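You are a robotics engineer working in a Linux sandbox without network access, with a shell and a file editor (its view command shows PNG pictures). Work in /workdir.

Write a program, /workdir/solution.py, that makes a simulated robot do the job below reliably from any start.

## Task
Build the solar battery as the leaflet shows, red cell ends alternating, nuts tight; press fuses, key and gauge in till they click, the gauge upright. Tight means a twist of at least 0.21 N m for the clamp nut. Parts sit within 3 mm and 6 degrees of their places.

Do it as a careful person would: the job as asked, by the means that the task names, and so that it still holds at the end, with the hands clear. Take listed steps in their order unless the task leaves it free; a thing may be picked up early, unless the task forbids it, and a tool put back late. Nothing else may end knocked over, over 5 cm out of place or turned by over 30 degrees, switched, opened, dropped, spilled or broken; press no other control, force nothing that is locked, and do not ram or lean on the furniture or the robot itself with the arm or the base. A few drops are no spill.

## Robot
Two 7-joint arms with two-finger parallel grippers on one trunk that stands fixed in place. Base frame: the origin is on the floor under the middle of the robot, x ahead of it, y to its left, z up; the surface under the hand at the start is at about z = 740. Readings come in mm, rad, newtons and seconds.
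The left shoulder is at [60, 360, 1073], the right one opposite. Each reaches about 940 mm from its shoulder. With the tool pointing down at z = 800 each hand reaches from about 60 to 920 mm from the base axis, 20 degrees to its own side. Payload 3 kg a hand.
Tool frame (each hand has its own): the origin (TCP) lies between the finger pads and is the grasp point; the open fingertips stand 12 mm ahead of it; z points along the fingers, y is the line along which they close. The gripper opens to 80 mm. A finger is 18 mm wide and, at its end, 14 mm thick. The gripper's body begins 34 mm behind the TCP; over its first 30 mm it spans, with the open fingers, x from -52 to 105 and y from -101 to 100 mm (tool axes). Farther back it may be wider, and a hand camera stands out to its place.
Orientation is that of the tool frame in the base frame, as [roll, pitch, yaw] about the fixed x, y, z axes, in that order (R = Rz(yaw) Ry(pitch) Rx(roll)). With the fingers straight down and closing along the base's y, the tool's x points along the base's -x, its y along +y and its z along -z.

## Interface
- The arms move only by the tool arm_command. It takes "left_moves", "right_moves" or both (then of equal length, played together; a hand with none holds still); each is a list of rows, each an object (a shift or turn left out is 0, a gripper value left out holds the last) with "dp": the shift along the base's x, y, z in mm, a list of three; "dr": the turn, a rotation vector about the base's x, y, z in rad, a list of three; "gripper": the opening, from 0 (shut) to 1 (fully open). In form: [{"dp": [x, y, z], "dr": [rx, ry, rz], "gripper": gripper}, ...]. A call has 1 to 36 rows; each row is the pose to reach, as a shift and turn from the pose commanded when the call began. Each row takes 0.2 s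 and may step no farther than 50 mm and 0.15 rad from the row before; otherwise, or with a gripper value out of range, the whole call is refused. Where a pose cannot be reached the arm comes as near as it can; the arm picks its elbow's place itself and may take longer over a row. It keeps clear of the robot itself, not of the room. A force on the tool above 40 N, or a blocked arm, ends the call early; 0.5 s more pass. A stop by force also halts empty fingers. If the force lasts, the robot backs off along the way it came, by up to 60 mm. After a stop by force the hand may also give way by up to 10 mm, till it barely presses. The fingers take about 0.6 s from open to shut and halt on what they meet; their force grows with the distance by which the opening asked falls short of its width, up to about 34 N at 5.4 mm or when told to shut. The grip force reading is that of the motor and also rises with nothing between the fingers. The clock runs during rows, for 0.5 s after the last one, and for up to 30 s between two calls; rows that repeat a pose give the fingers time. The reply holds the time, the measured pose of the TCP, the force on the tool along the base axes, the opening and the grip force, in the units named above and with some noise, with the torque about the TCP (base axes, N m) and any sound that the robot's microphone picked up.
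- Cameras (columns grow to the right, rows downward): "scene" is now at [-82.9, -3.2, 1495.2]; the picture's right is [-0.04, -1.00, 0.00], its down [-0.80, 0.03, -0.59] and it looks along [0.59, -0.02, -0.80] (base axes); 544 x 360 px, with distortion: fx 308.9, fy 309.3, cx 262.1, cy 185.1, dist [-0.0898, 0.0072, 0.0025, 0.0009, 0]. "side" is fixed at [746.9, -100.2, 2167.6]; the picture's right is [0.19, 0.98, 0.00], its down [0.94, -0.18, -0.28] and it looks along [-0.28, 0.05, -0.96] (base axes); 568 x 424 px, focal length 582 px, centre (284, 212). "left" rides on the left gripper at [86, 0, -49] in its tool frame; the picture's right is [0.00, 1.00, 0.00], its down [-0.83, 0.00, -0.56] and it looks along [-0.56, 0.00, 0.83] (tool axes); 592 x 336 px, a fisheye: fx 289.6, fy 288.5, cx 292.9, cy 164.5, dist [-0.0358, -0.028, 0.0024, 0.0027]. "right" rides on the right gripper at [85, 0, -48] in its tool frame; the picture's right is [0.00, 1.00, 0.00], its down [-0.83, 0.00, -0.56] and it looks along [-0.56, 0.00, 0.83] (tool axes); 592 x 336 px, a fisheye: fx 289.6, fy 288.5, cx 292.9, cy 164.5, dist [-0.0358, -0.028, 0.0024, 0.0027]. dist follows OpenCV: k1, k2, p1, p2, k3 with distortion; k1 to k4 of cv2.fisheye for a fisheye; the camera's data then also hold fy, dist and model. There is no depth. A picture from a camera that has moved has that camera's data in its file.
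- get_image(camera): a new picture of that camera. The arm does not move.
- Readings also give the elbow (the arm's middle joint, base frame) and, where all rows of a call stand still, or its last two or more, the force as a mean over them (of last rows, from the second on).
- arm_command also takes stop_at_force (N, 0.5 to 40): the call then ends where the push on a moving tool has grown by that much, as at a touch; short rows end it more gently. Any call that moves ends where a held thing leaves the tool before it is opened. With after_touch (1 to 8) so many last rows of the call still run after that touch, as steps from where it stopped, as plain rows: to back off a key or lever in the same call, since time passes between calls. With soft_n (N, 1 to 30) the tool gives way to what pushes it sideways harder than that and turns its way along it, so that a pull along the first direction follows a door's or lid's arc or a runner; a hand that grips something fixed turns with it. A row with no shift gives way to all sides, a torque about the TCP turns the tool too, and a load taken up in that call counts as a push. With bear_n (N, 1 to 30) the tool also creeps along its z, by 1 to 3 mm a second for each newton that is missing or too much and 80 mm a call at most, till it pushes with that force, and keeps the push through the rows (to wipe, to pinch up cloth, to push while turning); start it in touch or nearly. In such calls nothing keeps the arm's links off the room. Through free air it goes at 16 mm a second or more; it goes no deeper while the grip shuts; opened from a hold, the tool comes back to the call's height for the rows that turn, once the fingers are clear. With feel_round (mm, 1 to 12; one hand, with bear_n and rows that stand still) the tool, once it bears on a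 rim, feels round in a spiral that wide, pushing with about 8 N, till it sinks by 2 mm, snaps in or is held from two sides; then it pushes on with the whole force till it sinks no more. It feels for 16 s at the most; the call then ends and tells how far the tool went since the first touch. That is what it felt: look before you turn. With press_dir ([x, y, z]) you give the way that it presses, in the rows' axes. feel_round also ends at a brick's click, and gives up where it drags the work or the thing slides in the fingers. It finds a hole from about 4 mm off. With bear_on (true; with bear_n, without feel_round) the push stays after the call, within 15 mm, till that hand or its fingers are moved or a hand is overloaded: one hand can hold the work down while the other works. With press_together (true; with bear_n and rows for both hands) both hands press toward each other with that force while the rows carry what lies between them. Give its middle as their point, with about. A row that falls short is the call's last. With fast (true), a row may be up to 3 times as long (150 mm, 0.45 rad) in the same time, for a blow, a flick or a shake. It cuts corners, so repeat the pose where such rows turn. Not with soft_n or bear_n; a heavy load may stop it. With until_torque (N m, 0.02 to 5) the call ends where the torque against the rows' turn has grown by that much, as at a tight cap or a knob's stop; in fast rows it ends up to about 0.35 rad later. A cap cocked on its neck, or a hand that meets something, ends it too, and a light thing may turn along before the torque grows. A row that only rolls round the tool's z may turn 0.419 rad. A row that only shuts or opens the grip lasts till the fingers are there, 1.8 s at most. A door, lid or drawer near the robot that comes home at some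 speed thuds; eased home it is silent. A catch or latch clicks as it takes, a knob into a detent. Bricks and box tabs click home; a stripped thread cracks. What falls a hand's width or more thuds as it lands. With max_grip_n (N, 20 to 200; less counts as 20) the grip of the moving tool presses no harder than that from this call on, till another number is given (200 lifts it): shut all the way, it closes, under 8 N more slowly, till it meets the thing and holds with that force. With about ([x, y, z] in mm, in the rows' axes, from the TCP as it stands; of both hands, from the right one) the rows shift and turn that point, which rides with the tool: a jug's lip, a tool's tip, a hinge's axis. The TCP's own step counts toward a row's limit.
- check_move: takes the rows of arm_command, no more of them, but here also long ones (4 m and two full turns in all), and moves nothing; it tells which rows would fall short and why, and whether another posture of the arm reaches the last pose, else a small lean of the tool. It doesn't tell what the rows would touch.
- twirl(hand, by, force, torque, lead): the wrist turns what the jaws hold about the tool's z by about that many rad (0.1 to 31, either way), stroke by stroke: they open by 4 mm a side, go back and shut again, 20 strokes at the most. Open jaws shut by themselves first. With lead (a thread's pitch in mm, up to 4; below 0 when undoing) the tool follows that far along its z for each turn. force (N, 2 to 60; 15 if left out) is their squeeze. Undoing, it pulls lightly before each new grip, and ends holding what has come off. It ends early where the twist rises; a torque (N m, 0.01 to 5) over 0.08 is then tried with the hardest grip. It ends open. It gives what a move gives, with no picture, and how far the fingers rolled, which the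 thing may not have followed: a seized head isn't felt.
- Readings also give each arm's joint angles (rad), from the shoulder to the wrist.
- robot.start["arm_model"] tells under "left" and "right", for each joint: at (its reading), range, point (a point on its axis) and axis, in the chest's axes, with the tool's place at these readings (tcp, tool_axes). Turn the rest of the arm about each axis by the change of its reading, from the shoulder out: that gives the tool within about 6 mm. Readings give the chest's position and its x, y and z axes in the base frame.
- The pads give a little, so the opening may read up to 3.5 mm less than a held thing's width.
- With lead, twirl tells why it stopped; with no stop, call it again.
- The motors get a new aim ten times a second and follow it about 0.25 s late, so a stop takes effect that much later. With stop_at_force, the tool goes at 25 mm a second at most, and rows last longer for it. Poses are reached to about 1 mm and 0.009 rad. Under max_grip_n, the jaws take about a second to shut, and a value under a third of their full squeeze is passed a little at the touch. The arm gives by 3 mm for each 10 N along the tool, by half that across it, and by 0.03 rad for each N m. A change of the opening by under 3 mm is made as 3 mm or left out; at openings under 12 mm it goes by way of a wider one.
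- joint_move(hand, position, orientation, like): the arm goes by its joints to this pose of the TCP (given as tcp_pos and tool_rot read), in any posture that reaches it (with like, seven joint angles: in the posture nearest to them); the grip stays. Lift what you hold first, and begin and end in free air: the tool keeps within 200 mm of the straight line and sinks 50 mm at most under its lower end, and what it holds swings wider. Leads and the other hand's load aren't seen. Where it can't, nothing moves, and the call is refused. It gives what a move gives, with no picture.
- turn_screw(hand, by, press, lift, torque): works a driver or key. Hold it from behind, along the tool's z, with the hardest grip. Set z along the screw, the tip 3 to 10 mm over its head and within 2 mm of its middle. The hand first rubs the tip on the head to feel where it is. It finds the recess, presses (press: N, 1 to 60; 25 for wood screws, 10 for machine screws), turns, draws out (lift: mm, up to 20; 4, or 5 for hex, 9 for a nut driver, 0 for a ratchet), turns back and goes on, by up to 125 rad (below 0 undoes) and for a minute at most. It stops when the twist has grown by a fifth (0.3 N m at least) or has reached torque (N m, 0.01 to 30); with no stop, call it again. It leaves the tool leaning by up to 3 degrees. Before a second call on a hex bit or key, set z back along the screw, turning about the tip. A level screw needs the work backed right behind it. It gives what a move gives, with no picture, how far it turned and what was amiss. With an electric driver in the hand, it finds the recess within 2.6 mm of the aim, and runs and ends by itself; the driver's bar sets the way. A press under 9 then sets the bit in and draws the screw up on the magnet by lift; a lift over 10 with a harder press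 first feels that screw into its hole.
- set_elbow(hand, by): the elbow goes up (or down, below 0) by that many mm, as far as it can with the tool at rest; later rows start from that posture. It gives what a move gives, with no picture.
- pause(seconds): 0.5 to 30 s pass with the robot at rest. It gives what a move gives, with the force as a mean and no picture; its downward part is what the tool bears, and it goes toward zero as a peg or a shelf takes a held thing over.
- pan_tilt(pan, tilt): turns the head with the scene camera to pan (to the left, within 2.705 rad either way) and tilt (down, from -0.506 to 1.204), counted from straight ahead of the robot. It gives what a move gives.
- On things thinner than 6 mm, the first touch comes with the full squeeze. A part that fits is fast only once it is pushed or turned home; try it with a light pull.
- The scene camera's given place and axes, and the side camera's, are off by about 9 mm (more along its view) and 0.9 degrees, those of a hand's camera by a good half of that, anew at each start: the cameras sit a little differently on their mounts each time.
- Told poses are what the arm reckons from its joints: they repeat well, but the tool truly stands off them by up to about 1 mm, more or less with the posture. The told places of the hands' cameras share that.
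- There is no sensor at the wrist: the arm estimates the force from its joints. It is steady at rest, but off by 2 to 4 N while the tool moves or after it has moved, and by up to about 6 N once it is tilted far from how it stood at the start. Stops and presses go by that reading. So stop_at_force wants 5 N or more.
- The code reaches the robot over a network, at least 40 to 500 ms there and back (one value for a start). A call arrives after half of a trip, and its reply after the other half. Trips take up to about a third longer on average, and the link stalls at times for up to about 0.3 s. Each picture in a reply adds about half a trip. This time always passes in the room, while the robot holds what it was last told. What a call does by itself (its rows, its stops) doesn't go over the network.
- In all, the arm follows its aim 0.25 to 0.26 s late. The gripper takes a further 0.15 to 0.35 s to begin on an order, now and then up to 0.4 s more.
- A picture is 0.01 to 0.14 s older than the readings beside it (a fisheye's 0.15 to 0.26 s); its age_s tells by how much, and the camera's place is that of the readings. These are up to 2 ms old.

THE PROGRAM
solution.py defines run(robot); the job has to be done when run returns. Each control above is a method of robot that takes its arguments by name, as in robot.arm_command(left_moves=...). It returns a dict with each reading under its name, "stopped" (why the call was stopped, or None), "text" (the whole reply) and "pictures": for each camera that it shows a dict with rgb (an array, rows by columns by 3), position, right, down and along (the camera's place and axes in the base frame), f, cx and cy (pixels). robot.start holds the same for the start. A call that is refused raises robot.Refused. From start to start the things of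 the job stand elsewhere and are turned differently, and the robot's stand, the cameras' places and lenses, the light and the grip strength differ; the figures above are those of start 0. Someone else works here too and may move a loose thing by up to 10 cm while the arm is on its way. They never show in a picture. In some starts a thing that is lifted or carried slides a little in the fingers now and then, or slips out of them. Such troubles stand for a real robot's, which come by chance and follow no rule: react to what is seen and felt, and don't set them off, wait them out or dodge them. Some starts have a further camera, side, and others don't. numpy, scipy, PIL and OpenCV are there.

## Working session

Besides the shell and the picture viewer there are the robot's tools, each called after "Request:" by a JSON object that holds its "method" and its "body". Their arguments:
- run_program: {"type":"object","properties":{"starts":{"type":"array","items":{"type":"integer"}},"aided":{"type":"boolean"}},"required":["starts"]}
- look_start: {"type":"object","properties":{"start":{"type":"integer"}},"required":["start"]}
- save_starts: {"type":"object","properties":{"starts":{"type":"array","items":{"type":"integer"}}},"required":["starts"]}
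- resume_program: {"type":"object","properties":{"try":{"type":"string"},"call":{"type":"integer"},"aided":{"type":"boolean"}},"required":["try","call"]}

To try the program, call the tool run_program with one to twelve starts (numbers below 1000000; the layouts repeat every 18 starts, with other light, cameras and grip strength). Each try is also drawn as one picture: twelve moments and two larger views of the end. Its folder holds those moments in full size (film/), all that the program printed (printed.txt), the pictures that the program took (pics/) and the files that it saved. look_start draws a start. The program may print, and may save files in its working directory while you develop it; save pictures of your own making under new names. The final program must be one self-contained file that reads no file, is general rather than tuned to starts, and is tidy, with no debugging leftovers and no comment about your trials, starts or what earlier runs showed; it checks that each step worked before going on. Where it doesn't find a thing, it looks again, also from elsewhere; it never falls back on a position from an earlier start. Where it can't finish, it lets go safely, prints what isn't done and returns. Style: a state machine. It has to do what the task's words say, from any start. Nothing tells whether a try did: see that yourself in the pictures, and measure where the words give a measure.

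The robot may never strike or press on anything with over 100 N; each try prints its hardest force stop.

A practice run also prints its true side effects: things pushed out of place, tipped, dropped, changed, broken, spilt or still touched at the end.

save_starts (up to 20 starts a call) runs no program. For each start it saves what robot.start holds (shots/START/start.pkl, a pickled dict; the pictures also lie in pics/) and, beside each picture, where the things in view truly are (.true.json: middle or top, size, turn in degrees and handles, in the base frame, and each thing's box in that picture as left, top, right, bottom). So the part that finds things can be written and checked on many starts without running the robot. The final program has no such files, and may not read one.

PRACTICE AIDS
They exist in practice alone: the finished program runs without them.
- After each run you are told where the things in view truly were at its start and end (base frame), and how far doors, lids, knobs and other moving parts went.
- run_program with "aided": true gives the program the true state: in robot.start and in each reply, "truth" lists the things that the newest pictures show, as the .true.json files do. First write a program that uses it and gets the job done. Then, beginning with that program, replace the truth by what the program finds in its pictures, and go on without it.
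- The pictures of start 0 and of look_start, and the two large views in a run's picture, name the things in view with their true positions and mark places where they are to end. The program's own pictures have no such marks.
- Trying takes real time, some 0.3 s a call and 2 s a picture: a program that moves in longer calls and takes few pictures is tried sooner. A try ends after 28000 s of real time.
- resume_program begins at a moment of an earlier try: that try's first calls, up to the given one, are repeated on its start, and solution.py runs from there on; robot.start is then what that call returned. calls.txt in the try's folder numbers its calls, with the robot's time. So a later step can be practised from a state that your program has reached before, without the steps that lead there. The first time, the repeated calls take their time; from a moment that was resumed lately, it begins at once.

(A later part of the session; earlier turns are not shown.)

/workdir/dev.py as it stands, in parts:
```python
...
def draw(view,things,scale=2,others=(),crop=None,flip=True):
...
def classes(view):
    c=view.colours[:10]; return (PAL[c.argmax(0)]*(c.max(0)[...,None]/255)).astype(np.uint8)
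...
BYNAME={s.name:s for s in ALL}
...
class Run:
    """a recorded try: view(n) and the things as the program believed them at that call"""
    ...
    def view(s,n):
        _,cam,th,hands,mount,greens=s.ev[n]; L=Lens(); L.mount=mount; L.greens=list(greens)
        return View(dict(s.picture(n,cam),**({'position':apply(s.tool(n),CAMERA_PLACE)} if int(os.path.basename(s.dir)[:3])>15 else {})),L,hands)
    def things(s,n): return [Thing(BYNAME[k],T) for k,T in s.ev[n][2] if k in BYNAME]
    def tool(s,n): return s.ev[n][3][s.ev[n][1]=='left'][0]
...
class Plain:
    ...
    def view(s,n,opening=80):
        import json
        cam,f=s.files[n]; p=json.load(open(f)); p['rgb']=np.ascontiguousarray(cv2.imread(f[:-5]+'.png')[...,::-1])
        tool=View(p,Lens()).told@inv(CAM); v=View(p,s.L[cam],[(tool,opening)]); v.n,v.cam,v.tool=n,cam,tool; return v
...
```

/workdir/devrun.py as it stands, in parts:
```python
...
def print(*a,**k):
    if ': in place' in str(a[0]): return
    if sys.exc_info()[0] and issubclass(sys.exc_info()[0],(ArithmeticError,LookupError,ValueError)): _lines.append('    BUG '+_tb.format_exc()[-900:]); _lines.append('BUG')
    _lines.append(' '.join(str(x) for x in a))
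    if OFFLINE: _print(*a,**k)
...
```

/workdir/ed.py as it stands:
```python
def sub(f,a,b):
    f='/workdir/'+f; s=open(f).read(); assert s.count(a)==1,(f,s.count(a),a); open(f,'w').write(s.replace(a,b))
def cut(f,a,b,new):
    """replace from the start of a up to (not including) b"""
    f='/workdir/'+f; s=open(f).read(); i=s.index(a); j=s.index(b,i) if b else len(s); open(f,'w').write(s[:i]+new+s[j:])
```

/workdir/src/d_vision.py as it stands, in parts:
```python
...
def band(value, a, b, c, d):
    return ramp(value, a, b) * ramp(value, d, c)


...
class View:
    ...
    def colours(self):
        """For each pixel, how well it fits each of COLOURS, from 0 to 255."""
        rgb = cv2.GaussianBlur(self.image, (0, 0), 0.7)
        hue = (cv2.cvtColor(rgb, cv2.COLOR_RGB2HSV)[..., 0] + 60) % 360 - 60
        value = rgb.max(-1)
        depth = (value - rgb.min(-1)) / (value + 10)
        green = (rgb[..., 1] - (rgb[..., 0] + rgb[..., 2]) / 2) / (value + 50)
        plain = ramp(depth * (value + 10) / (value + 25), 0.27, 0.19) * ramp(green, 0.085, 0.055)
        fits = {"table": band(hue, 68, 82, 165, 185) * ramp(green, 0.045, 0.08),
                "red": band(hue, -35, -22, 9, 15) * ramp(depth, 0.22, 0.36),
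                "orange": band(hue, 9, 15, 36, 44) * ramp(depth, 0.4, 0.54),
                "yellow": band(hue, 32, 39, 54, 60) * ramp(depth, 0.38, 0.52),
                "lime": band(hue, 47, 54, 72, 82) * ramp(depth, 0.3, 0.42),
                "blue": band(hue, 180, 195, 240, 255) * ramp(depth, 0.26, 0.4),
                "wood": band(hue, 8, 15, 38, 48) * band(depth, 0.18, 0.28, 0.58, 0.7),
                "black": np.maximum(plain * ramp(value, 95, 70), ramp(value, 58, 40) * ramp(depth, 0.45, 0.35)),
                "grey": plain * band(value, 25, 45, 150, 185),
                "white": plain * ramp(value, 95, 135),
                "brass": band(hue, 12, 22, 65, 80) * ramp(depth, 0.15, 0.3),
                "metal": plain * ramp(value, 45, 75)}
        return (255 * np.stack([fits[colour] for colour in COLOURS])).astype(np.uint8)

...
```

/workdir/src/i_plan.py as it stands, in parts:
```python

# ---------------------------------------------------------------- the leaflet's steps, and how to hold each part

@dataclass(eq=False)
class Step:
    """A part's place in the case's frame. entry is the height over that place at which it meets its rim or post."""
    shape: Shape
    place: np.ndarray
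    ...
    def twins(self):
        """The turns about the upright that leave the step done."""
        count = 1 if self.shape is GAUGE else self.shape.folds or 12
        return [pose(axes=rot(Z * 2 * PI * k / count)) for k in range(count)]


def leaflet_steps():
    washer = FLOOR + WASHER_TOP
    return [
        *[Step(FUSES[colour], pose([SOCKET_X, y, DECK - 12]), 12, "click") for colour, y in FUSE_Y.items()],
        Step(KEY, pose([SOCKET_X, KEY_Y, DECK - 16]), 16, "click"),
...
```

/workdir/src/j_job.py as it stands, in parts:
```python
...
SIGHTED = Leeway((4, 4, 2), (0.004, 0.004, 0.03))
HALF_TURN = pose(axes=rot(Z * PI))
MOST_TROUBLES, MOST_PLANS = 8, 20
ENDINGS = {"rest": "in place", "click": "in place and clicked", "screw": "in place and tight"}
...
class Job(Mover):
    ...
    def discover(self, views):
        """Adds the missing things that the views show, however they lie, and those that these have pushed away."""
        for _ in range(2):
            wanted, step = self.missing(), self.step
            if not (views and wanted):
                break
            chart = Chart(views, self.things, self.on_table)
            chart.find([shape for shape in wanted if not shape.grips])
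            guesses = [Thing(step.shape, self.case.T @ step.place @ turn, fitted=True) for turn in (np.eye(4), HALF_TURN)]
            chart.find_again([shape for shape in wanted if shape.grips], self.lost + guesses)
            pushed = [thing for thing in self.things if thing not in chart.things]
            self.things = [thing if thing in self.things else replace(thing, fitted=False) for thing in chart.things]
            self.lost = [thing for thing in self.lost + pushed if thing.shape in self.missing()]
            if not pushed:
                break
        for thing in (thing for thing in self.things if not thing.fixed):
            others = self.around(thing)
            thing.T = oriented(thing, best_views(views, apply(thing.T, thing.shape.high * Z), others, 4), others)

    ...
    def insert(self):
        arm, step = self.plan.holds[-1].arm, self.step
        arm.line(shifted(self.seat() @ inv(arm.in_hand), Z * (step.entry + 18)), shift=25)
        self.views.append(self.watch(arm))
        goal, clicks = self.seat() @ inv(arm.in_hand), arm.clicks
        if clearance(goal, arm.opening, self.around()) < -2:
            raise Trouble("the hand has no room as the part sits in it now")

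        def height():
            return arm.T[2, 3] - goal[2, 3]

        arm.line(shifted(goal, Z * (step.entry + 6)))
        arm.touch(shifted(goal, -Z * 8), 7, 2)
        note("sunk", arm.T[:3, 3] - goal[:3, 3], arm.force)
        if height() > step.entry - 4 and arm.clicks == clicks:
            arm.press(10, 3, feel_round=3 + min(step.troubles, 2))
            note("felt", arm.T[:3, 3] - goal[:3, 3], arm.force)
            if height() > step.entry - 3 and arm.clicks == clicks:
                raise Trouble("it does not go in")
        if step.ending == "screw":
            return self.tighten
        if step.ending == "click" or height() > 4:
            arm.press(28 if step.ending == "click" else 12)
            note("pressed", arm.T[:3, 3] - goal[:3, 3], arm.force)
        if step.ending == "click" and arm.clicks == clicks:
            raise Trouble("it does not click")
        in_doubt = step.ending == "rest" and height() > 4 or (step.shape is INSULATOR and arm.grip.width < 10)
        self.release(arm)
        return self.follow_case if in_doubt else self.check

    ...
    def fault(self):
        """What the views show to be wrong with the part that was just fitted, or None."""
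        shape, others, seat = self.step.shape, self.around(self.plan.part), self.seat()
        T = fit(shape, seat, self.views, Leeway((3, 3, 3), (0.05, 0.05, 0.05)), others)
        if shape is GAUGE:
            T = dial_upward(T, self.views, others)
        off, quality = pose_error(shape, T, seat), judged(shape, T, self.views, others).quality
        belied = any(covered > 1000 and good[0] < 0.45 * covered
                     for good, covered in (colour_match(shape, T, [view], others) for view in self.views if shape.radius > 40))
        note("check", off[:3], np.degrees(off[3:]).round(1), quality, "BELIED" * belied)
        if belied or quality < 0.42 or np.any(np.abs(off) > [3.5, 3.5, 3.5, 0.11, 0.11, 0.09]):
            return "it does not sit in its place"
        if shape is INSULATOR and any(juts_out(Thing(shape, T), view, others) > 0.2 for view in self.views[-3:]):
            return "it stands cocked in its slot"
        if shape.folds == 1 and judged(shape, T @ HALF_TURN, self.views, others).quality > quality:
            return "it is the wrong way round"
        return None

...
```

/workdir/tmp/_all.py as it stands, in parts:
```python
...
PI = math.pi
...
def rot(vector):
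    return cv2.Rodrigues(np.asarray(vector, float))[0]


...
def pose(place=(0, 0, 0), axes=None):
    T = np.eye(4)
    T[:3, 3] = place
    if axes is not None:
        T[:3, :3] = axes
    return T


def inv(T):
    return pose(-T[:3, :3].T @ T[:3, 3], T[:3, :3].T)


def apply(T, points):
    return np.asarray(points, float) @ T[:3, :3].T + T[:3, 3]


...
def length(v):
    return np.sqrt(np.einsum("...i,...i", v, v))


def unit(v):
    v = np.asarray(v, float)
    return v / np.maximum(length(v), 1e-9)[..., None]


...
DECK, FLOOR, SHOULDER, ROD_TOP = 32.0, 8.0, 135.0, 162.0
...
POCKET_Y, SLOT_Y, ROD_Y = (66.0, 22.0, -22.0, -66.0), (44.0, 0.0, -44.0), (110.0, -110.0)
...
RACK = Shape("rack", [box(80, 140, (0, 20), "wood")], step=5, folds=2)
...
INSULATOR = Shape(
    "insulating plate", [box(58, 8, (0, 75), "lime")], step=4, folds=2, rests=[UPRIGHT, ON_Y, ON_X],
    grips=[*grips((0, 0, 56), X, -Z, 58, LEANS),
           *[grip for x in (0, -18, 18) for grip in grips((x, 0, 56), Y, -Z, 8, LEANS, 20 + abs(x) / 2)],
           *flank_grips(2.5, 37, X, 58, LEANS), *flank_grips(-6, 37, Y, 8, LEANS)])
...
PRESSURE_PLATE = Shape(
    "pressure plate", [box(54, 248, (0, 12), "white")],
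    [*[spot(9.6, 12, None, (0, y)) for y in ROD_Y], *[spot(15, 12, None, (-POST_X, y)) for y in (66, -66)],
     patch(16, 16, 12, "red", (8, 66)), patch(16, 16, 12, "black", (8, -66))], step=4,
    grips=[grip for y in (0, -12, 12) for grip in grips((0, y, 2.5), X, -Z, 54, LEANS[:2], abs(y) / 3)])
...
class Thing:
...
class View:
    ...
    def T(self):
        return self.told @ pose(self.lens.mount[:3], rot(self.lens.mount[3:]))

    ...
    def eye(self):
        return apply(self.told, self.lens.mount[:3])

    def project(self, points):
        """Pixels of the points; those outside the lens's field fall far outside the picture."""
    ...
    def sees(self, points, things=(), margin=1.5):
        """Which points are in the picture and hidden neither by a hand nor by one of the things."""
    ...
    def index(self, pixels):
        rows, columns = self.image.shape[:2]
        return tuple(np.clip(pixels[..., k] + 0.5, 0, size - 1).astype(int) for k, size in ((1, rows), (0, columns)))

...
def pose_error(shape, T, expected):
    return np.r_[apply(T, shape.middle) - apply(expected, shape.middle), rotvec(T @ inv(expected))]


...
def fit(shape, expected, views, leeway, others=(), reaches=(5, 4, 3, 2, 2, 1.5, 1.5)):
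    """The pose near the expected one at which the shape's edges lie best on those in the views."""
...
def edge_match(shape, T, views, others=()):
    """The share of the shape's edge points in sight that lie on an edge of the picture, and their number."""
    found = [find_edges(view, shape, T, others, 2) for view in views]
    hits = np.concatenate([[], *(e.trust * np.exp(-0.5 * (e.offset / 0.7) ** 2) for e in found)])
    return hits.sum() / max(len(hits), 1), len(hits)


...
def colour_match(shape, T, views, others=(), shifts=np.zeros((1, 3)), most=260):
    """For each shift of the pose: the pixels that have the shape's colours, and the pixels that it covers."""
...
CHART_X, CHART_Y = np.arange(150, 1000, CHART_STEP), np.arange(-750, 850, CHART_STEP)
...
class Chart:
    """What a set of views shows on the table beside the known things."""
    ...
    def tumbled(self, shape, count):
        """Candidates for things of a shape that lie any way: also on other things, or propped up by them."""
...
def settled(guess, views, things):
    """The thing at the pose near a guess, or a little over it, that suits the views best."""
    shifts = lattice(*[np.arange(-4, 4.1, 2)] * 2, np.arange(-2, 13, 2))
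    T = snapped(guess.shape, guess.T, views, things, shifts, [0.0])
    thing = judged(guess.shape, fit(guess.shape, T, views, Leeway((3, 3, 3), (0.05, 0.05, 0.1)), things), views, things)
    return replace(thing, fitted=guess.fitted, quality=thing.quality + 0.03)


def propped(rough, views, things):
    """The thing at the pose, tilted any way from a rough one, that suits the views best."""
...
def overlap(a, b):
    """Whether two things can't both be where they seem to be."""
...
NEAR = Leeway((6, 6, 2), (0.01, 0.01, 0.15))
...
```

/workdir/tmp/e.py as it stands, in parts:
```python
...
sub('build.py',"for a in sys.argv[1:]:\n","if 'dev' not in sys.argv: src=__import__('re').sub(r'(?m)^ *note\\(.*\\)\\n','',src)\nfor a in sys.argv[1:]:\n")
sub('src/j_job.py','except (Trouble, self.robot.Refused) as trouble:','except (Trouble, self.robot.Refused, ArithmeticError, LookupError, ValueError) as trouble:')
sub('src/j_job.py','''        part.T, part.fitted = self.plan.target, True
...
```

```bash
cd /workdir; export OMP_NUM_THREADS=1 OPENBLAS_NUM_THREADS=1; cat > t52.py <<'E'
from dev import *
R=Run('025_start92')
ims=[]
for n in (608,614,616,618,620,624):
    v=R.view(n); th=R.things(n)
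    pp=[t for t in th if t.shape is PRESSURE_PLATE]
    case=th[0]
    seat=Thing(PRESSURE_PLATE,case.T@pose([0,0,SHOULDER]))
    ims.append(draw(v,[seat] if n>608 else pp,scale=1))
im=np.vstack([np.hstack(ims[i:i+2]) for i in (0,2,4)])
cv2.imwrite('tmp/a.png',im[...,::-1])
E
python3 t52.py; cat src/h_motion.py
```

```text
# ---------------------------------------------------------------- moving and looking

CRUISE_Z = TABLE_Z + 180
ELBOW_ROOM, FARTHEST_ASIDE = 370.0, 760.0


def camera_pose(target, distance, yaw, lean):
    """The tool pose whose camera looks at the target, leaning that far from straight down."""
    axes = rot(Z * yaw) @ rot(Y * (CAMERA_PITCH - lean)) @ DOWN
    return pose(target - axes @ (distance * CAMERA_AXIS + CAMERA_PLACE), axes)


class Mover:
    """Both arms amid the known things."""

    def __init__(self, robot):
        self.robot = robot
        self.arms = [Arm(robot, "right"), Arm(robot, "left")]
        self.case, self.things = None, []

    def other(self, arm):
        return self.arms[arm is self.arms[0]]

    def around(self, *excepted):
        """The things that stand somewhere, but for these."""
        held = [arm.held for arm in self.arms]
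        return [thing for thing in self.things if thing not in excepted and thing not in held]

    def room_for(self, arm, T, opening, *excepted):
        """The spare room of the hand, with what it holds, at a pose."""
        things, other = self.around(*excepted), self.other(arm)
        least = clearance(T, opening, things)
        if arm.held:
            carried = Thing(arm.held.shape, T @ arm.in_hand)
            least = min([least] + [things_gap(carried, thing) for thing in things])
        if length(T[:3, 3] - other.T[:3, 3]) < 550:
            least = min(least, hands_clearance(T, opening, other.T, other.opening))
        return least

    def admits(self, arm, T, opening):
        return stretch(arm, T) < 20 and self.room_for(arm, T, opening) >= 0

    def cruising(self, arm, T, extra):
        """The pose raised, if need be, till the hand and what it holds pass over all but the leaflet."""
        low = hand_points(T, arm.opening)[:, 2].min()
        if arm.held:
            low = min(low, foot_of(Thing(arm.held.shape, T @ arm.in_hand)))
        return shifted(T, Z * max(0.0, CRUISE_Z + extra - low))

    def ways(self, arm, goal):
        """Lists of stops on the way to the goal, the safest first."""
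        for extra in (0, 50, 120):
            over_here, over_there = self.cruising(arm, arm.T, extra), self.cruising(arm, goal, extra)
            yield [over_here, over_there, goal]
            yield [over_here, shifted(over_here, -X * (70 + extra)), shifted(over_there, -X * (70 + extra)), over_there, goal]
            level = pose([450, (arm.T[1, 3] + goal[1, 3]) / 2, max(1000, over_here[2, 3], over_there[2, 3])], DOWN)
            yield [over_here, level, over_there, goal]
        yield from ([over_there, goal], [over_here, goal], [level, over_there, goal], [over_here, level, goal], [level, goal])

    def route(self, arm, goal, opening):
        """The poses up, across and down to the goal; None if no way is clear and in reach."""
        needed = min(12, self.room_for(arm, arm.T, arm.opening), self.room_for(arm, goal, opening)) - 2
        for stops in self.ways(arm, goal) if self.admits(arm, goal, opening) else ():
            poses, joints, at = [], arm.joints, arm.T
            for stop in stops:
                course = arm.course(joints, at, stop)
                if course is None:
                    break
                if not np.allclose(stop, at):
                    poses += between(at, stop, course[0])
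                    if stop is not goal and length(stop[:3, 3] - at[:3, 3]) > 60:
                        poses.append(stop)
                joints, at = course[1], stop
            else:
                if wrist_clearance(arm, joints, self.around()) >= 0 and all(
                        self.room_for(arm, T, opening if T[2, 3] > arm.T[2, 3] else arm.opening) >= needed for T in poses):
                    return poses or [goal]
        return None

    def reach(self, arm, goals, opening=None):
        """Goes to the first of the goals to which there is a way, if need be from the ready posture. Tells whether it did."""
        width = arm.opening if opening is None else opening
        for afresh in (False, True):
            if afresh:
                goals = [goal for goal in goals if self.admits(arm, goal, width) and arm.course(*arm.ready, goal)]
                if goals:
                    self.get_ready(arm)
            if poses := next(filter(None, (self.route(arm, goal, width) for goal in goals)), None):
                arm.travel(poses, opening)
                return True
        return False

    def get_ready(self, arm):
        """Brings the arm to the pose and posture from which the planner reckons."""
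        joints, T = arm.ready
        arm.travel(self.route(arm, T, arm.opening) or between(arm.T, self.cruising(arm, arm.T, 130)))
        if np.abs(joints - arm.joints).max() > 0.3:
            arm.take_posture(joints, T)

    def go(self, arm, goals, opening=None):
        """Like reach, once the other arm is out of the way."""
        other = self.other(arm)
        farthest = max(other.side * T[1, 3] for T in (arm.T, goals[0]))
        if not other.held and other.side * other.T[1, 3] < min(farthest + ELBOW_ROOM, FARTHEST_ASIDE) - 5:
            self.park(other, max(farthest, other.side * self.case.T[1, 3] + 120))
        self.straighten(arm)
        return self.reach(arm, goals, opening)

    def straighten(self, arm):
        """The elbow creeps round as the arm works; this brings it back, with the empty hand well clear of all."""
        if not arm.held and arm.usual_posture() is not None:
            high = self.cruising(arm, arm.T, 50)
            if self.room_for(arm, high, arm.opening) >= FAR and arm.follow(arm.joints, [high]) is not None:
                arm.line(high)
                if (joints := arm.usual_posture()) is not None:
                    arm.take_posture(joints, arm.T)

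    def park(self, arm, farthest):
        """Takes the arm aside, so that the other one can come that far over to its side."""
        aside = arm.side * np.clip(farthest + ELBOW_ROOM, 330, FARTHEST_ASIDE)
        places = itertools.product((420, 520), (1080, 1000), (0, -0.8 * arm.side))
        if not self.reach(arm, [pose([x, aside, z], rot(Z * yaw) @ DOWN) for x, z, yaw in places]):
            raise Trouble(f"the {arm.name} arm finds no way aside")
        self.straighten(arm)

    def look(self, arm):
        """A view from the hand's camera. Its place is reckoned from the tool's, so that the two agree."""
        picture = self.robot.get_image(camera=arm.name)["pictures"][arm.name]
        return View(dict(picture, position=apply(arm.T, CAMERA_PLACE)), arm.lens, [(a.T, a.opening) for a in self.arms])

    def look_at(self, arm, target, distance, yaws, leans):
        """A view of the target from the first pose that can be had, or None."""
        goals = [camera_pose(target, distance, yaw, lean) for yaw in yaws for lean in leans]
        return self.look(arm) if self.go(arm, goals) else None
```

View /workdir/tmp/a.png

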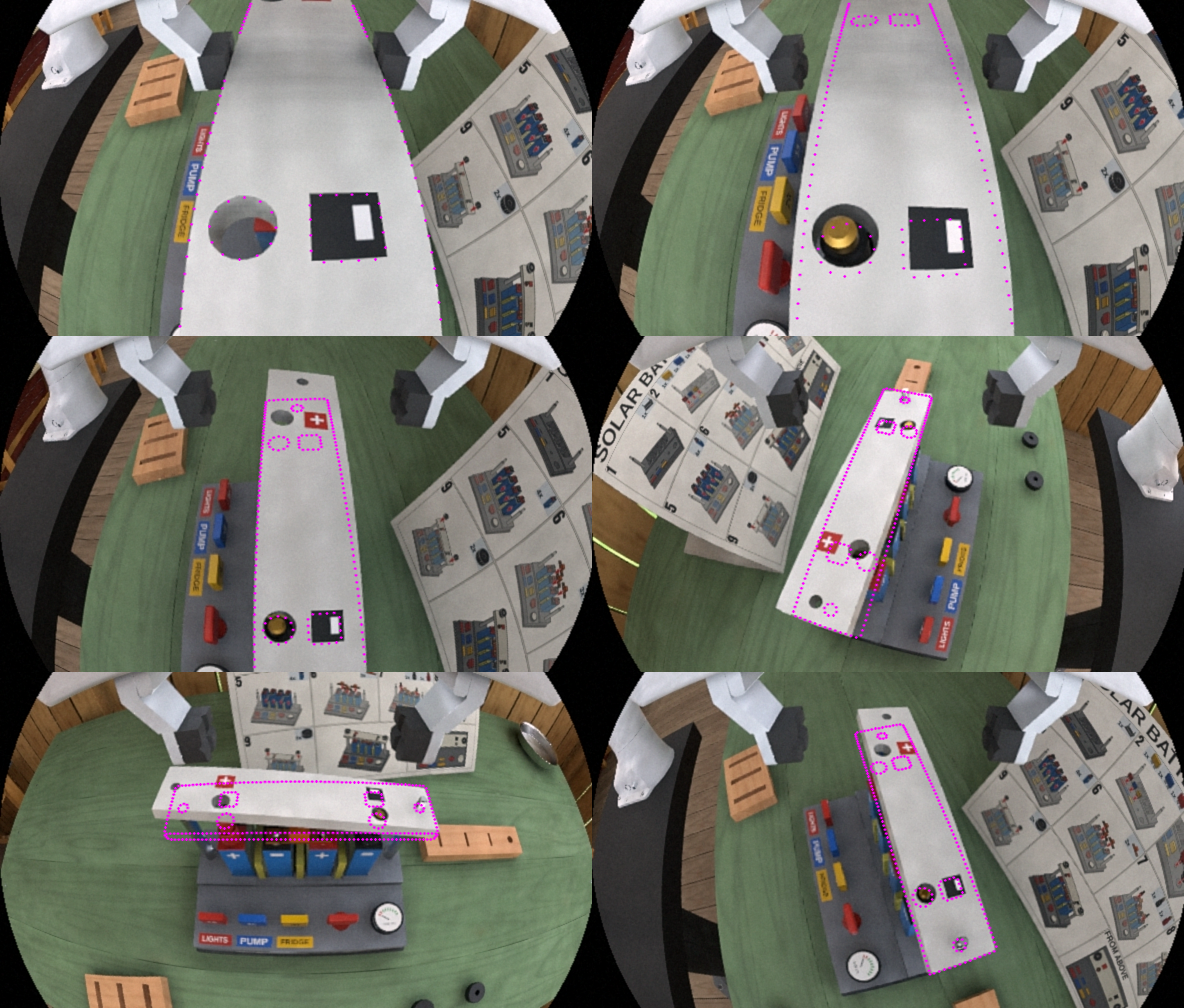

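```bash
cd /workdir; cat t51.py; for r in 018 019 020 021 022 023 025; do for d in runs/${r}_start*; do f=$d/printed.txt; [ -f $d/log.txt ] && f=$d/log.txt; awk -v d=$d '/^@/{part=$2" "$3} /^    pressed/{ if (part !~ /fuse|key|gauge/) {p=$0; want=1; print d, part, p} } /^    check/{ if(want){print "      ->",$0; want=0} }' $f; done; done 2>/dev/null | cut -c1-170
```

```text
import glob,re,collections,numpy as np,sys
Q=collections.defaultdict(list); H=collections.defaultdict(list)
for f in sorted(glob.glob('runs/01[678]_*/printed.txt')+glob.glob('runs/02[35-9]_*/log.txt')+glob.glob('runs/03*/log.txt')):
    name=None; seq=[]
    for l in open(f):
        m=re.match(r'@(\d+) ([a-z ]+) at .*?(left|right) w(\d+)',l)
        if m: name=re.sub('^(red|blue|yellow|black) ','',m[2]); at=f.split('/')[1]+'@'+m[1]; seq=[]; continue
        m=re.match(r' +(sunk|felt|pressed) \[ *(\S+) +(\S+) +(\S+?) *\]',l)
        if m: seq.append((m[1][0],round(float(m[2]),1),round(float(m[3]),1),round(float(m[4]),1)))
        m=re.match(r' +check \[(.*?)\] \[(.*?)\] (\S+)',l)
        if m: Q[name].append((float(m[3]),at,seq[-1][3] if seq else None)); H[name].append((at,list(seq)))
        if 'does not go in' in l: H[name].append((at+' NO',list(seq)))
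for k,v in Q.items():
    q=np.array([a[0] for a in v]); print(k,len(q),'pct',np.percentile(q,[1,5,25,50]).round(2),'low',[a for a in sorted(v,key=lambda a:a[0])[:5]])
for k,v in H.items():
    if k in('nut',): continue
    print(k,'felt',sum(any(s[0]=='f' for s in q) for a,q in v),'of',len(v),'high',[(a,q[-1][3]) for a,q in v if q and abs(q[-1][3])>3])
print([ (a[4:],q) for a,q in H['pressure plate'] if len(q)>1])
x=np.array([q[0][1:] for a,q in H['pressure plate'] if len(q)==1]); print(x.mean(0),x.std(0))
runs/018_start55 insulating plate     pressed [-5.78 -1.13 20.29] [-1.7  1.6  4.9]
      ->     check [-1.1   0.11  1.61] [ 0.  -0.1 -0.1] 0.75
runs/018_start58 insulating plate     pressed [ 2.57 -1.94 28.78] [-0.1  3.7  5.4]
      ->     check [-0.15 -0.64  0.23] [-1.   0.  -0.5] 0.43
runs/018_start58 insulating plate     pressed [ 0.33  0.92 16.87] [-1.6  1.9  5.9]
      ->     check [-0.16 -1.14  0.34] [-1.7 -0.1  0.2] 0.78
runs/018_start58 pressure plate     pressed [-0.06  0.39 13.96] [2.6 3.1 5.7]
      ->     check [-0.87  0.38  0.12] [0.1 0.5 0.1] 0.93
runs/023_start77 pressure plate     pressed [ 0.53 -0.43  7.1 ] [-3.1  0.1  5.9]
      ->     check [-0.05 -0.35  0.27] [ 0.1 -0.5 -0.4] 0.84 [0.95 0.98 0.99 0.99 0.99] [54825. 24649. 15324. 14384. 15201.]
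runs/025_start92 pressure plate     pressed [ 0.61  0.31 14.29] [0.6 0.8 4.3]
      ->     check [ 0.65 -0.63  0.23] [-0.1 -1.9 -0.2] 0.46 
```

```bash
cd /workdir; export OMP_NUM_THREADS=1 OPENBLAS_NUM_THREADS=1; cat > t53.py <<'E'
from dev import *
def note(*a): pass
import builtins; builtins.note=note
R=Run('025_start92')
views=[R.view(n) for n in (618,620,624)]
d=R.snaps[624]
things=[Thing(BYNAME[n],T,f) for n,T,f in d['things']]
pp=next(t for t in things if t.shape is PRESSURE_PLATE); things.remove(pp); case=things[0]
on_table=np.unpackbits(d['on_table'])[:len(CHART_X)*len(CHART_Y)]>0
seat=case.T@pose([0,0,SHOULDER])
g=settled(Thing(PRESSURE_PLATE,seat,fitted=True),views,things); print('settled',g.quality,pose_error(PRESSURE_PLATE,g.T,seat))
ch=Chart(views,things,on_table)
for t in ch.tumbled(PRESSURE_PLATE,1): print('tumbled',round(t.quality,2),pose_error(PRESSURE_PLATE,t.T,seat),[o.shape.name for o in things if overlap(t,o)])
for s in (-1,1):
    T=seat@pose([0,0,13.5],rot(X*0.125*s))
    g=settled(Thing(PRESSURE_PLATE,T,fitted=True),views,things); print('tilted',g.quality,pose_error(PRESSURE_PLATE,g.T,seat))
p=propped(Thing(PRESSURE_PLATE,seat),views,things); print('propped',p.quality,pose_error(PRESSURE_PLATE,p.T,seat))
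E
python3 t53.py
```

```text
settled 0.5399349322524152 [ 3.96 -0.85  2.43 -0.02 -0.01 -0.02]
tumbled 0.5 [  57.31   -6.8  -135.05    0.      0.      3.07] ['case']
tumbled 0.27 [  47.59    5.06 -135.05   -0.     -0.     -3.05] ['case', 'cell', 'cell', 'cell', 'insulating plate', 'insulating plate', 'insulating plate']
tumbled 0.25 [  95.04  154.61 -135.05   -0.     -0.     -2.96] ['leaflet']
tumbled -0.38 [  58.78   -7.28 -135.07   -0.75    0.09    2.98] []
tumbled -2.24 [  57.89    6.7  -134.45    0.07    0.67   -2.97] ['case', 'cell']
tumbled -5.9 [  78.19   48.07 -180.35   -0.04    1.04   -2.72] ['case']
tilted 0.42619951081887675 [-2.38 -1.24 16.38 -0.11 -0.    0.  ]
tilted 0.9787977220654251 [ 2.44 -1.01 14.76  0.12  0.15 -0.01]
propped 0.637028411602226 [ 8.32  0.28 -0.5   0.11 -0.44 -0.05]
```

```bash
cd /workdir; export OMP_NUM_THREADS=1 OPENBLAS_NUM_THREADS=1; python3 - <<'E'
from ed import *
sub('src/i_plan.py','''        return [pose(axes=rot(Z * 2 * PI * k / count)) for k in range(count)]
''','''        return [pose(axes=rot(Z * 2 * PI * k / count)) for k in range(count)]

    def outcomes(self):
        """The poses in which the part may be left at its place: rightly, turned round, or hanging on one rod's top."""
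        hanging = [pose(Z * self.entry / 2, rot(X * self.entry / (2 * y))) for y in ROD_Y if self.shape is PRESSURE_PLATE]
        return [self.place @ T for T in (np.eye(4), HALF_TURN, *hanging)]
''')
sub('src/i_plan.py','''how to hold each part

@dataclass''','''how to hold each part

HALF_TURN = pose(axes=rot(Z * PI))


@dataclass''')
sub('src/j_job.py','HALF_TURN = pose(axes=rot(Z * PI))\n','')
sub('src/j_job.py','[Thing(step.shape, self.case.T @ step.place @ turn, fitted=True) for turn in (np.eye(4), HALF_TURN)]','[Thing(step.shape, self.case.T @ T, fitted=True) for T in step.outcomes()]')
sub('src/j_job.py','''        if height() > step.entry - 4 and arm.clicks == clicks:
''','''        # Where the pressure plate hangs on one rod alone, its middle is only half as high.
        rim = step.entry / 2 if step.shape is PRESSURE_PLATE else step.entry
        if height() > rim - 4 and arm.clicks == clicks:
''')
sub('src/j_job.py','if height() > step.entry - 3 and arm.clicks == clicks:','if height() > rim - 3 and arm.clicks == clicks:')
sub('src/j_job.py','''        if belied or quality < 0.42 or np.any''','''        least = 0.65 if shape is PRESSURE_PLATE else 0.42
        if belied or quality < least or np.any''')
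E
grep -n -B3 -A3 "not where it was" runs/025_start8[35]/log.txt runs/025_start94/log.txt | cut -c1-220
```

```text
runs/025_start83/log.txt-23-@81 blue fuse at [614. -67. 744.] right w29 p[-12.  -0.  14.] z[0.9  0.   0.43] to [ 623. -137.  744.] yaw 2.9 cpu 30
runs/025_start83/log.txt-24-    sight 85 [0.2 0.1 0.3] [ 0.   0.  -0.9] 0.8 
runs/025_start83/log.txt-25-    sight 87 [0. 0. 0.] [0. 0. 0.] 0.33 NOT
runs/025_start83/log.txt:26:blue fuse: the blue fuse is not where it was
runs/025_start83/log.txt-27-    case [ 0.44 -0.23  0.72] 0.73 871
runs/025_start83/log.txt-28-    FOUND blue fuse [ 652. -139.  744.] up [-1. -0.  0.] 0.83
runs/025_start83/log.txt-29-@96 blue fuse at [ 652. -139.  744.] right w29 p[-9.  0. 18.] z[1. 0. 0.] to [ 623. -137.  744.] yaw 3.0 cpu 34
--
runs/025_start83/log.txt-142-    check [-0.94 -0.38  0.14] [-0.1  0.9 -0.6] 0.84 
runs/025_start83/log.txt-143-@338 insulating plate at [463. 478. 782.] left w58 p[ 0. -0. 69.] z[ 0.    0.15 -0.99] to [520. 150. 748.] yaw -1.6 cpu 62
runs/025_start83/log.txt-144-    sight 340 [0. 0. 0.] [0. 0. 0.] 0.46 NOT
runs/025_start83/log.txt:145:insulating plate: the insulating plate is not where it was
runs/025_start83/log.txt-146-    case [-0.88  0.9   1.07] 0.69 614
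runs/025_start83/log.txt-147-    FOUND insulating plate [463. 478. 782.] up [ 0.   -0.01  1.  ] 0.68
runs/025_start83/log.txt-148-@347 insulating plate at [463. 478. 782.] left w58 p[-0.  0. 69.] z[ 0.   -0.15 -0.99] to [520. 150. 748.] yaw -1.6 cpu 67
--
runs/025_start83/log.txt-172-    check [-0.08 -0.08 -0.97] [ 0.9 -0.3  0.4] 0.81 
runs/025_start83/log.txt-173-@424 insulating plate at [463. 433. 782.] left w58 p[ 0.  0. 69.] z[ 0.   -0.15 -0.99] to [520. 106. 748.] yaw -1.6 cpu 85
runs/025_start83/log.txt-174-    sight 426 [0. 0. 0.] [0. 0. 0.] 0.42 NOT
runs/025_start83/log.txt:175:insulating plate: the insulating plate is not where it was
runs/025_start83/log.txt-176-    case [-0.2  -0.12  0.45] 0.69 790
runs/025_start83/log.txt-177-    FOUND insulating plate [463. 433. 782.] up [ 0. -0.  1.] 0.73
runs/025_start83/log.txt-178-@434 insulating plate at [463. 433. 782.] left w58 p[ 0.  1. 70.] z[ 0.   -0.3  -0.96] to [520. 106. 748.] yaw -1.6 cpu 90
--
runs/025_start85/log.txt-128-    check [ 0.37 -0.59 -0.15] [-0.5 -0.   0.1] 0.84 
runs/025_start85/log.txt-129-@271 insulating plate at [346. 311. 782.] left w58 p[ 0. -1. 70.] z[ 0.    0.3  -0.96] to [460. 480. 740.] yaw -2.4 cpu 45
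runs/025_start85/log.txt-130-    sight 273 [0. 0. 0.] [0. 0. 0.] 0.45 NOT
runs/025_start85/log.txt:131:insulating plate: the insulating plate is not where it was
runs/025_start85/log.txt-132-    case [-1.16 -0.1   0.62] 0.66 676
runs/025_start85/log.txt-133-    FOUND insulating plate [345. 313. 778.] up [-0. -0.  1.] 0.79
runs/025_start85/log.txt-134-@281 insulating plate at [345. 313. 778.] left w58 p[ 0. -1. 71.] z[ 0.    0.43 -0.9 ] to [460. 480. 740.] yaw -2.4 cpu 49
--
runs/025_start94/log.txt-146-    check [-0.2  -0.11 -0.93] [ 1.  -0.2 -0.1] 0.75 
runs/025_start94/log.txt-147-@334 insulating plate at [490. 422. 782.] left w58 p[ 0. -0. 69.] z[-0.    0.15 -0.99] to [620. 106. 747.] yaw -1.6 cpu 54
runs/025_start94/log.txt-148-    sight 336 [0. 0. 0.] [0. 0. 0.] 0.26 NOT
runs/025_start94/log.txt:149:insulating plate: the insulating plate is not where it was
runs/025_start94/log.txt-150-    case [-0.83  0.39  0.31] 0.77 885
runs/025_start94/log.txt-151-    FOUND insulating plate [492. 421. 782.] up [0.01 0.   1.  ] 0.68
runs/025_start94/log.txt-152-@345 insulating plate at [492. 421. 782.] left w58 p[ 0.  0. 69.] z[ 0.   -0.15 -0.99] to [620. 106. 747.] yaw -1.6 cpu 59
```

```bash
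cd /workdir; export OMP_NUM_THREADS=1 OPENBLAS_NUM_THREADS=1; cat > t54.py <<'E'
from dev import *
import builtins; builtins.note=lambda *a:None
ims=[]
for run,n in (('025_start83',340),('025_start83',426),('025_start85',273),('025_start94',336)):
    R=Run(run); v=R.view(n); th=R.things(n); tool=R.tool(n)
    p=min((t for t in th if t.shape is INSULATOR),key=lambda t:length(t.middle-tool[:3,3]-tool[:3,2]*110))
    others=[t for t in th if t is not p]
    T=fit(INSULATOR,p.T,[v],NEAR,others)
    good,cov=colour_match(INSULATOR,T,[v],others); m,c=edge_match(INSULATOR,T,[v],others)
    rgb=cv2.GaussianBlur(v.image,(0,0),0.7); hue=(cv2.cvtColor(rgb,cv2.COLOR_RGB2HSV)[...,0]+60)%360-60; val=rgb.max(-1); dep=(val-rgb.min(-1))/(val+10)
    def stats(t,T,oth):
        eye=apply(inv(T),v.eye); s=t.shape; k=np.flatnonzero(np.sum(unit(eye-s.skin)*s.normal,1)>0.1); P=apply(T,s.skin[k]+0.3*s.normal[k]); ok=v.sees(P,oth); k=k[ok]; ix=v.index(v.project(P[ok]))
        for nn in np.unique(s.normal[k].round(1),axis=0):
            q=np.all(s.normal[k].round(1)==nn,1)
            if q.sum()>8: print('    ',s.name,nn,q.sum(),'hue',np.percentile(hue[ix][q],[10,50,90]).round(),'dep',np.percentile(dep[ix][q],[10,50,90]),'val',np.median(val[ix][q]).round())
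    print(run,n,good/cov,m,c); stats(p,T,others)
    rk=next(t for t in th if t.shape is RACK); stats(rk,rk.T,[t for t in th if t is not rk])
    ims.append(np.hstack([draw(v,[Thing(INSULATOR,T)],1,others),np.ascontiguousarray(classes(v)[::-1,::-1])]))
cv2.imwrite('tmp/a.png',np.vstack(ims)[...,::-1])
E
python3 t54.py
```

```text
025_start83 340 [0.31] 0.7987511670694462 60
     insulating plate [0. 0. 1.] 24 hue [57. 58. 58.] dep [0.48 0.5  0.53] val 188.0
     insulating plate [0. 1. 0.] 156 hue [42. 45. 47.] dep [0.54 0.57 0.59] val 111.0
     rack [0. 0. 1.] 176 hue [24. 25. 28.] dep [0.46 0.48 0.55] val 159.0
025_start83 426 [0.31] 0.8546548373839374 60
     insulating plate [0. 0. 1.] 24 hue [57. 58. 59.] dep [0.47 0.49 0.51] val 187.0
     insulating plate [0. 1. 0.] 156 hue [44. 47. 49.] dep [0.55 0.58 0.6 ] val 113.0
     rack [0. 0. 1.] 114 hue [24. 26. 27.] dep [0.46 0.49 0.53] val 161.0
025_start85 273 [0.37] 0.7129717366142467 62
     insulating plate [0. 0. 1.] 24 hue [58. 59. 60.] dep [0.51 0.52 0.53] val 217.0
     insulating plate [0. 1. 0.] 156 hue [37. 42. 46.] dep [0.45 0.48 0.53] val 119.0
     rack [0. 0. 1.] 232 hue [27. 28. 30.] dep [0.44 0.46 0.55] val 176.0
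     rack [0. 1. 0.] 39 hue [29. 35. 46.] dep [0.3  0.38 0.45] val 96.0
025_start94 336 [0.29] 0.4666944525889012 62
     insulating plate [-0. -1. -0.] 156 hue [39. 47. 48.] dep [0.58 0.6  0.62] val 116.0
     insulating plate [0. 0. 1.] 24 hue [55. 56. 57.] dep [0.44 0.46 0.48] val 173.0
     rack [0. 0. 1.] 114 hue [24. 26. 27.] dep [0.45 0.49 0.53] val 149.0
```

View /workdir/tmp/a.png

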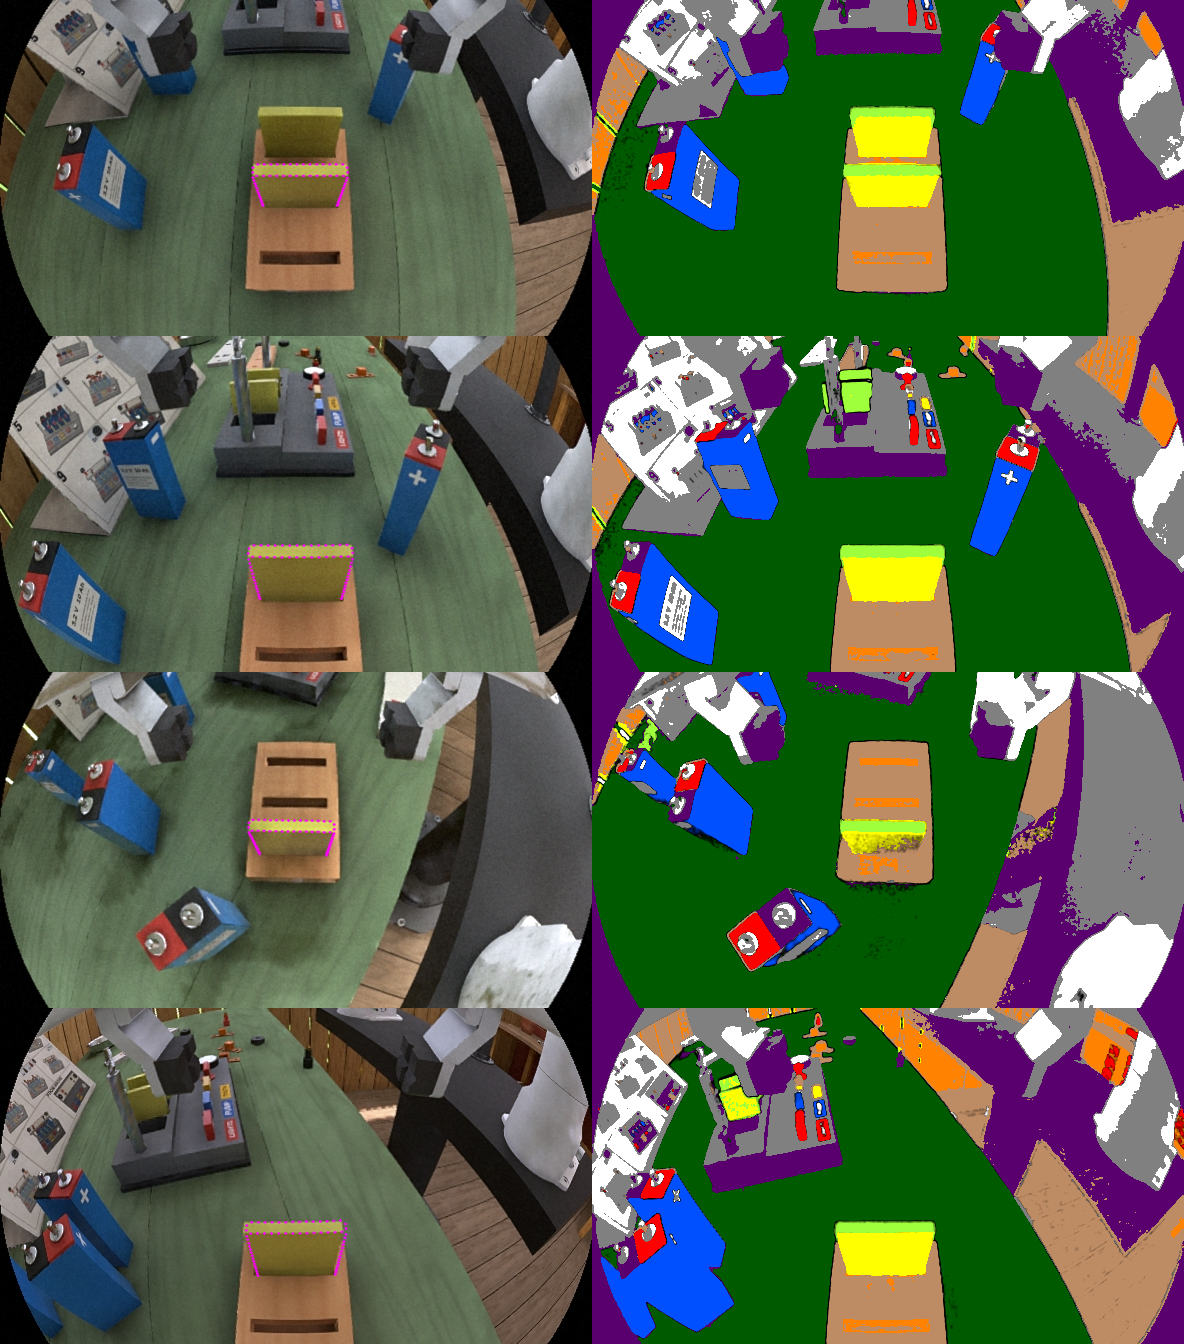

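```bash
cd /workdir; export OMP_NUM_THREADS=1 OPENBLAS_NUM_THREADS=1; grep -l juts_out t*.py; cat t50.py | head -40; ls tmp/sv_*; python3 - <<'E'
from ed import *
sub('src/d_vision.py','band(hue, 47, 54, 72, 82)','band(hue, 38, 45, 72, 82)')
E
python3 t54.py | grep ^025
```

```text
t48.py
t49.py
from dev import *
import dev; dev.note=lambda *a:None
ims=[]
for name,n in (('025_start83',340),('025_start83',426),('025_start85',273),('025_start94',336)):
    R=Run(name); v=R.view(n); th=R.things(n); t=min((t for t in th if t.shape is INSULATOR),key=lambda t:length((t.middle-R.tool(n)[:3,3]-R.tool(n)[:3,2]*0)[:2])); o=[x for x in th if x is not t]
    T=fit(INSULATOR,t.T,[v],NEAR,o,(6,5,4,3,2,2,1.5)); g,c=colour_match(INSULATOR,T,[v],o); print(name,n,'colour',g/c,c,'edges',edge_match(INSULATOR,T,[v],o),pose_error(INSULATOR,T,t.T))
    a=draw(v,[Thing(INSULATOR,T)],2,o,crop=(t.middle,150),flip=False); cl=cv2.resize(classes(v),None,fx=2,fy=2,interpolation=cv2.INTER_NEAREST); c=((v.project(t.middle)+0.5)*2).astype(int)
    ims.append(np.vstack([a,cv2.getRectSubPix(cl,(300,300),(float(c[0]),float(c[1])))]))
cv2.imwrite('tmp/a.png',np.hstack(ims)[...,::-1])
tmp/sv_024_start79.pkl
tmp/sv_024_start80.pkl
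025_start83 340 [0.91] 0.7987511670694462 60
025_start83 426 [0.96] 0.8546548373839374 60
025_start85 273 [0.75] 0.7129717366142467 62
025_start94 336 [0.92] 0.4666944525889012 62
```

```bash
cd /workdir; export OMP_NUM_THREADS=1 OPENBLAS_NUM_THREADS=1; cat t48.py; cat t49.py
```

```text
from dev import *
import dev; dev.note=lambda *a:None
R=Plain('024_start80'); j=resurvey(R); st=j.steps[5]
for n in (746,748,750,752,754,786,800,841,843,849):
    v=R.view(n,26); th=[Thing(s.shape,j.case.T@s.place) for s in j.steps[:5]]
    C=fit(CASE,j.case.T,[v],Leeway((6,6,0.5),(0.002,0.002,0.03)),th,(8,6,5,4,3,2,2,1.5)); o=[Thing(CASE,C)]+th
    T=fit(INSULATOR,C@st.place,[v],Leeway((3,3,3),(0.05,0.05,0.05)),o)
    print(n,round(juts_out(Thing(INSULATOR,C@st.place),v,o),2),round(juts_out(Thing(INSULATOR,T),v,o),2))
from dev import *
import dev; dev.note=lambda *a:None
for name in sys.argv[1:]:
    R=Run(name); out=[]
    for n,d in sorted(R.snaps.items()):
        done=sum(i is not None for i,t in d['steps']); prev=[m for m in sorted(R.snaps) if m<n]
        if done in (6,7,8) and prev and sum(i is not None for i,t in R.snaps[prev[-1]]['steps'])==done-1:
            th=[Thing(BYNAME[k],T) for k,T,f in d['things']]; part=th[d['steps'][done-1][0]]; o=[t for t in th if t is not part]
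            ns=[m for m in sorted(R.ev) if prev[-1]<m<=n]; 
            hs=[R.ev[m][3][R.ev[m][1]=='left'][1] for m in ns]
            k=max(i for i in range(1,len(ns)) if hs[i]>hs[i-1]+2); vs=[R.view(m) for m in ns[k:]]
            T=fit(INSULATOR,part.T,vs,Leeway((3,3,3),(0.05,0.05,0.05)),o)
            out.append(' '.join(f'{juts_out(Thing(INSULATOR,T),v,o):.2f}' for v in vs))
    print(name,' | '.join(out),flush=True)
```

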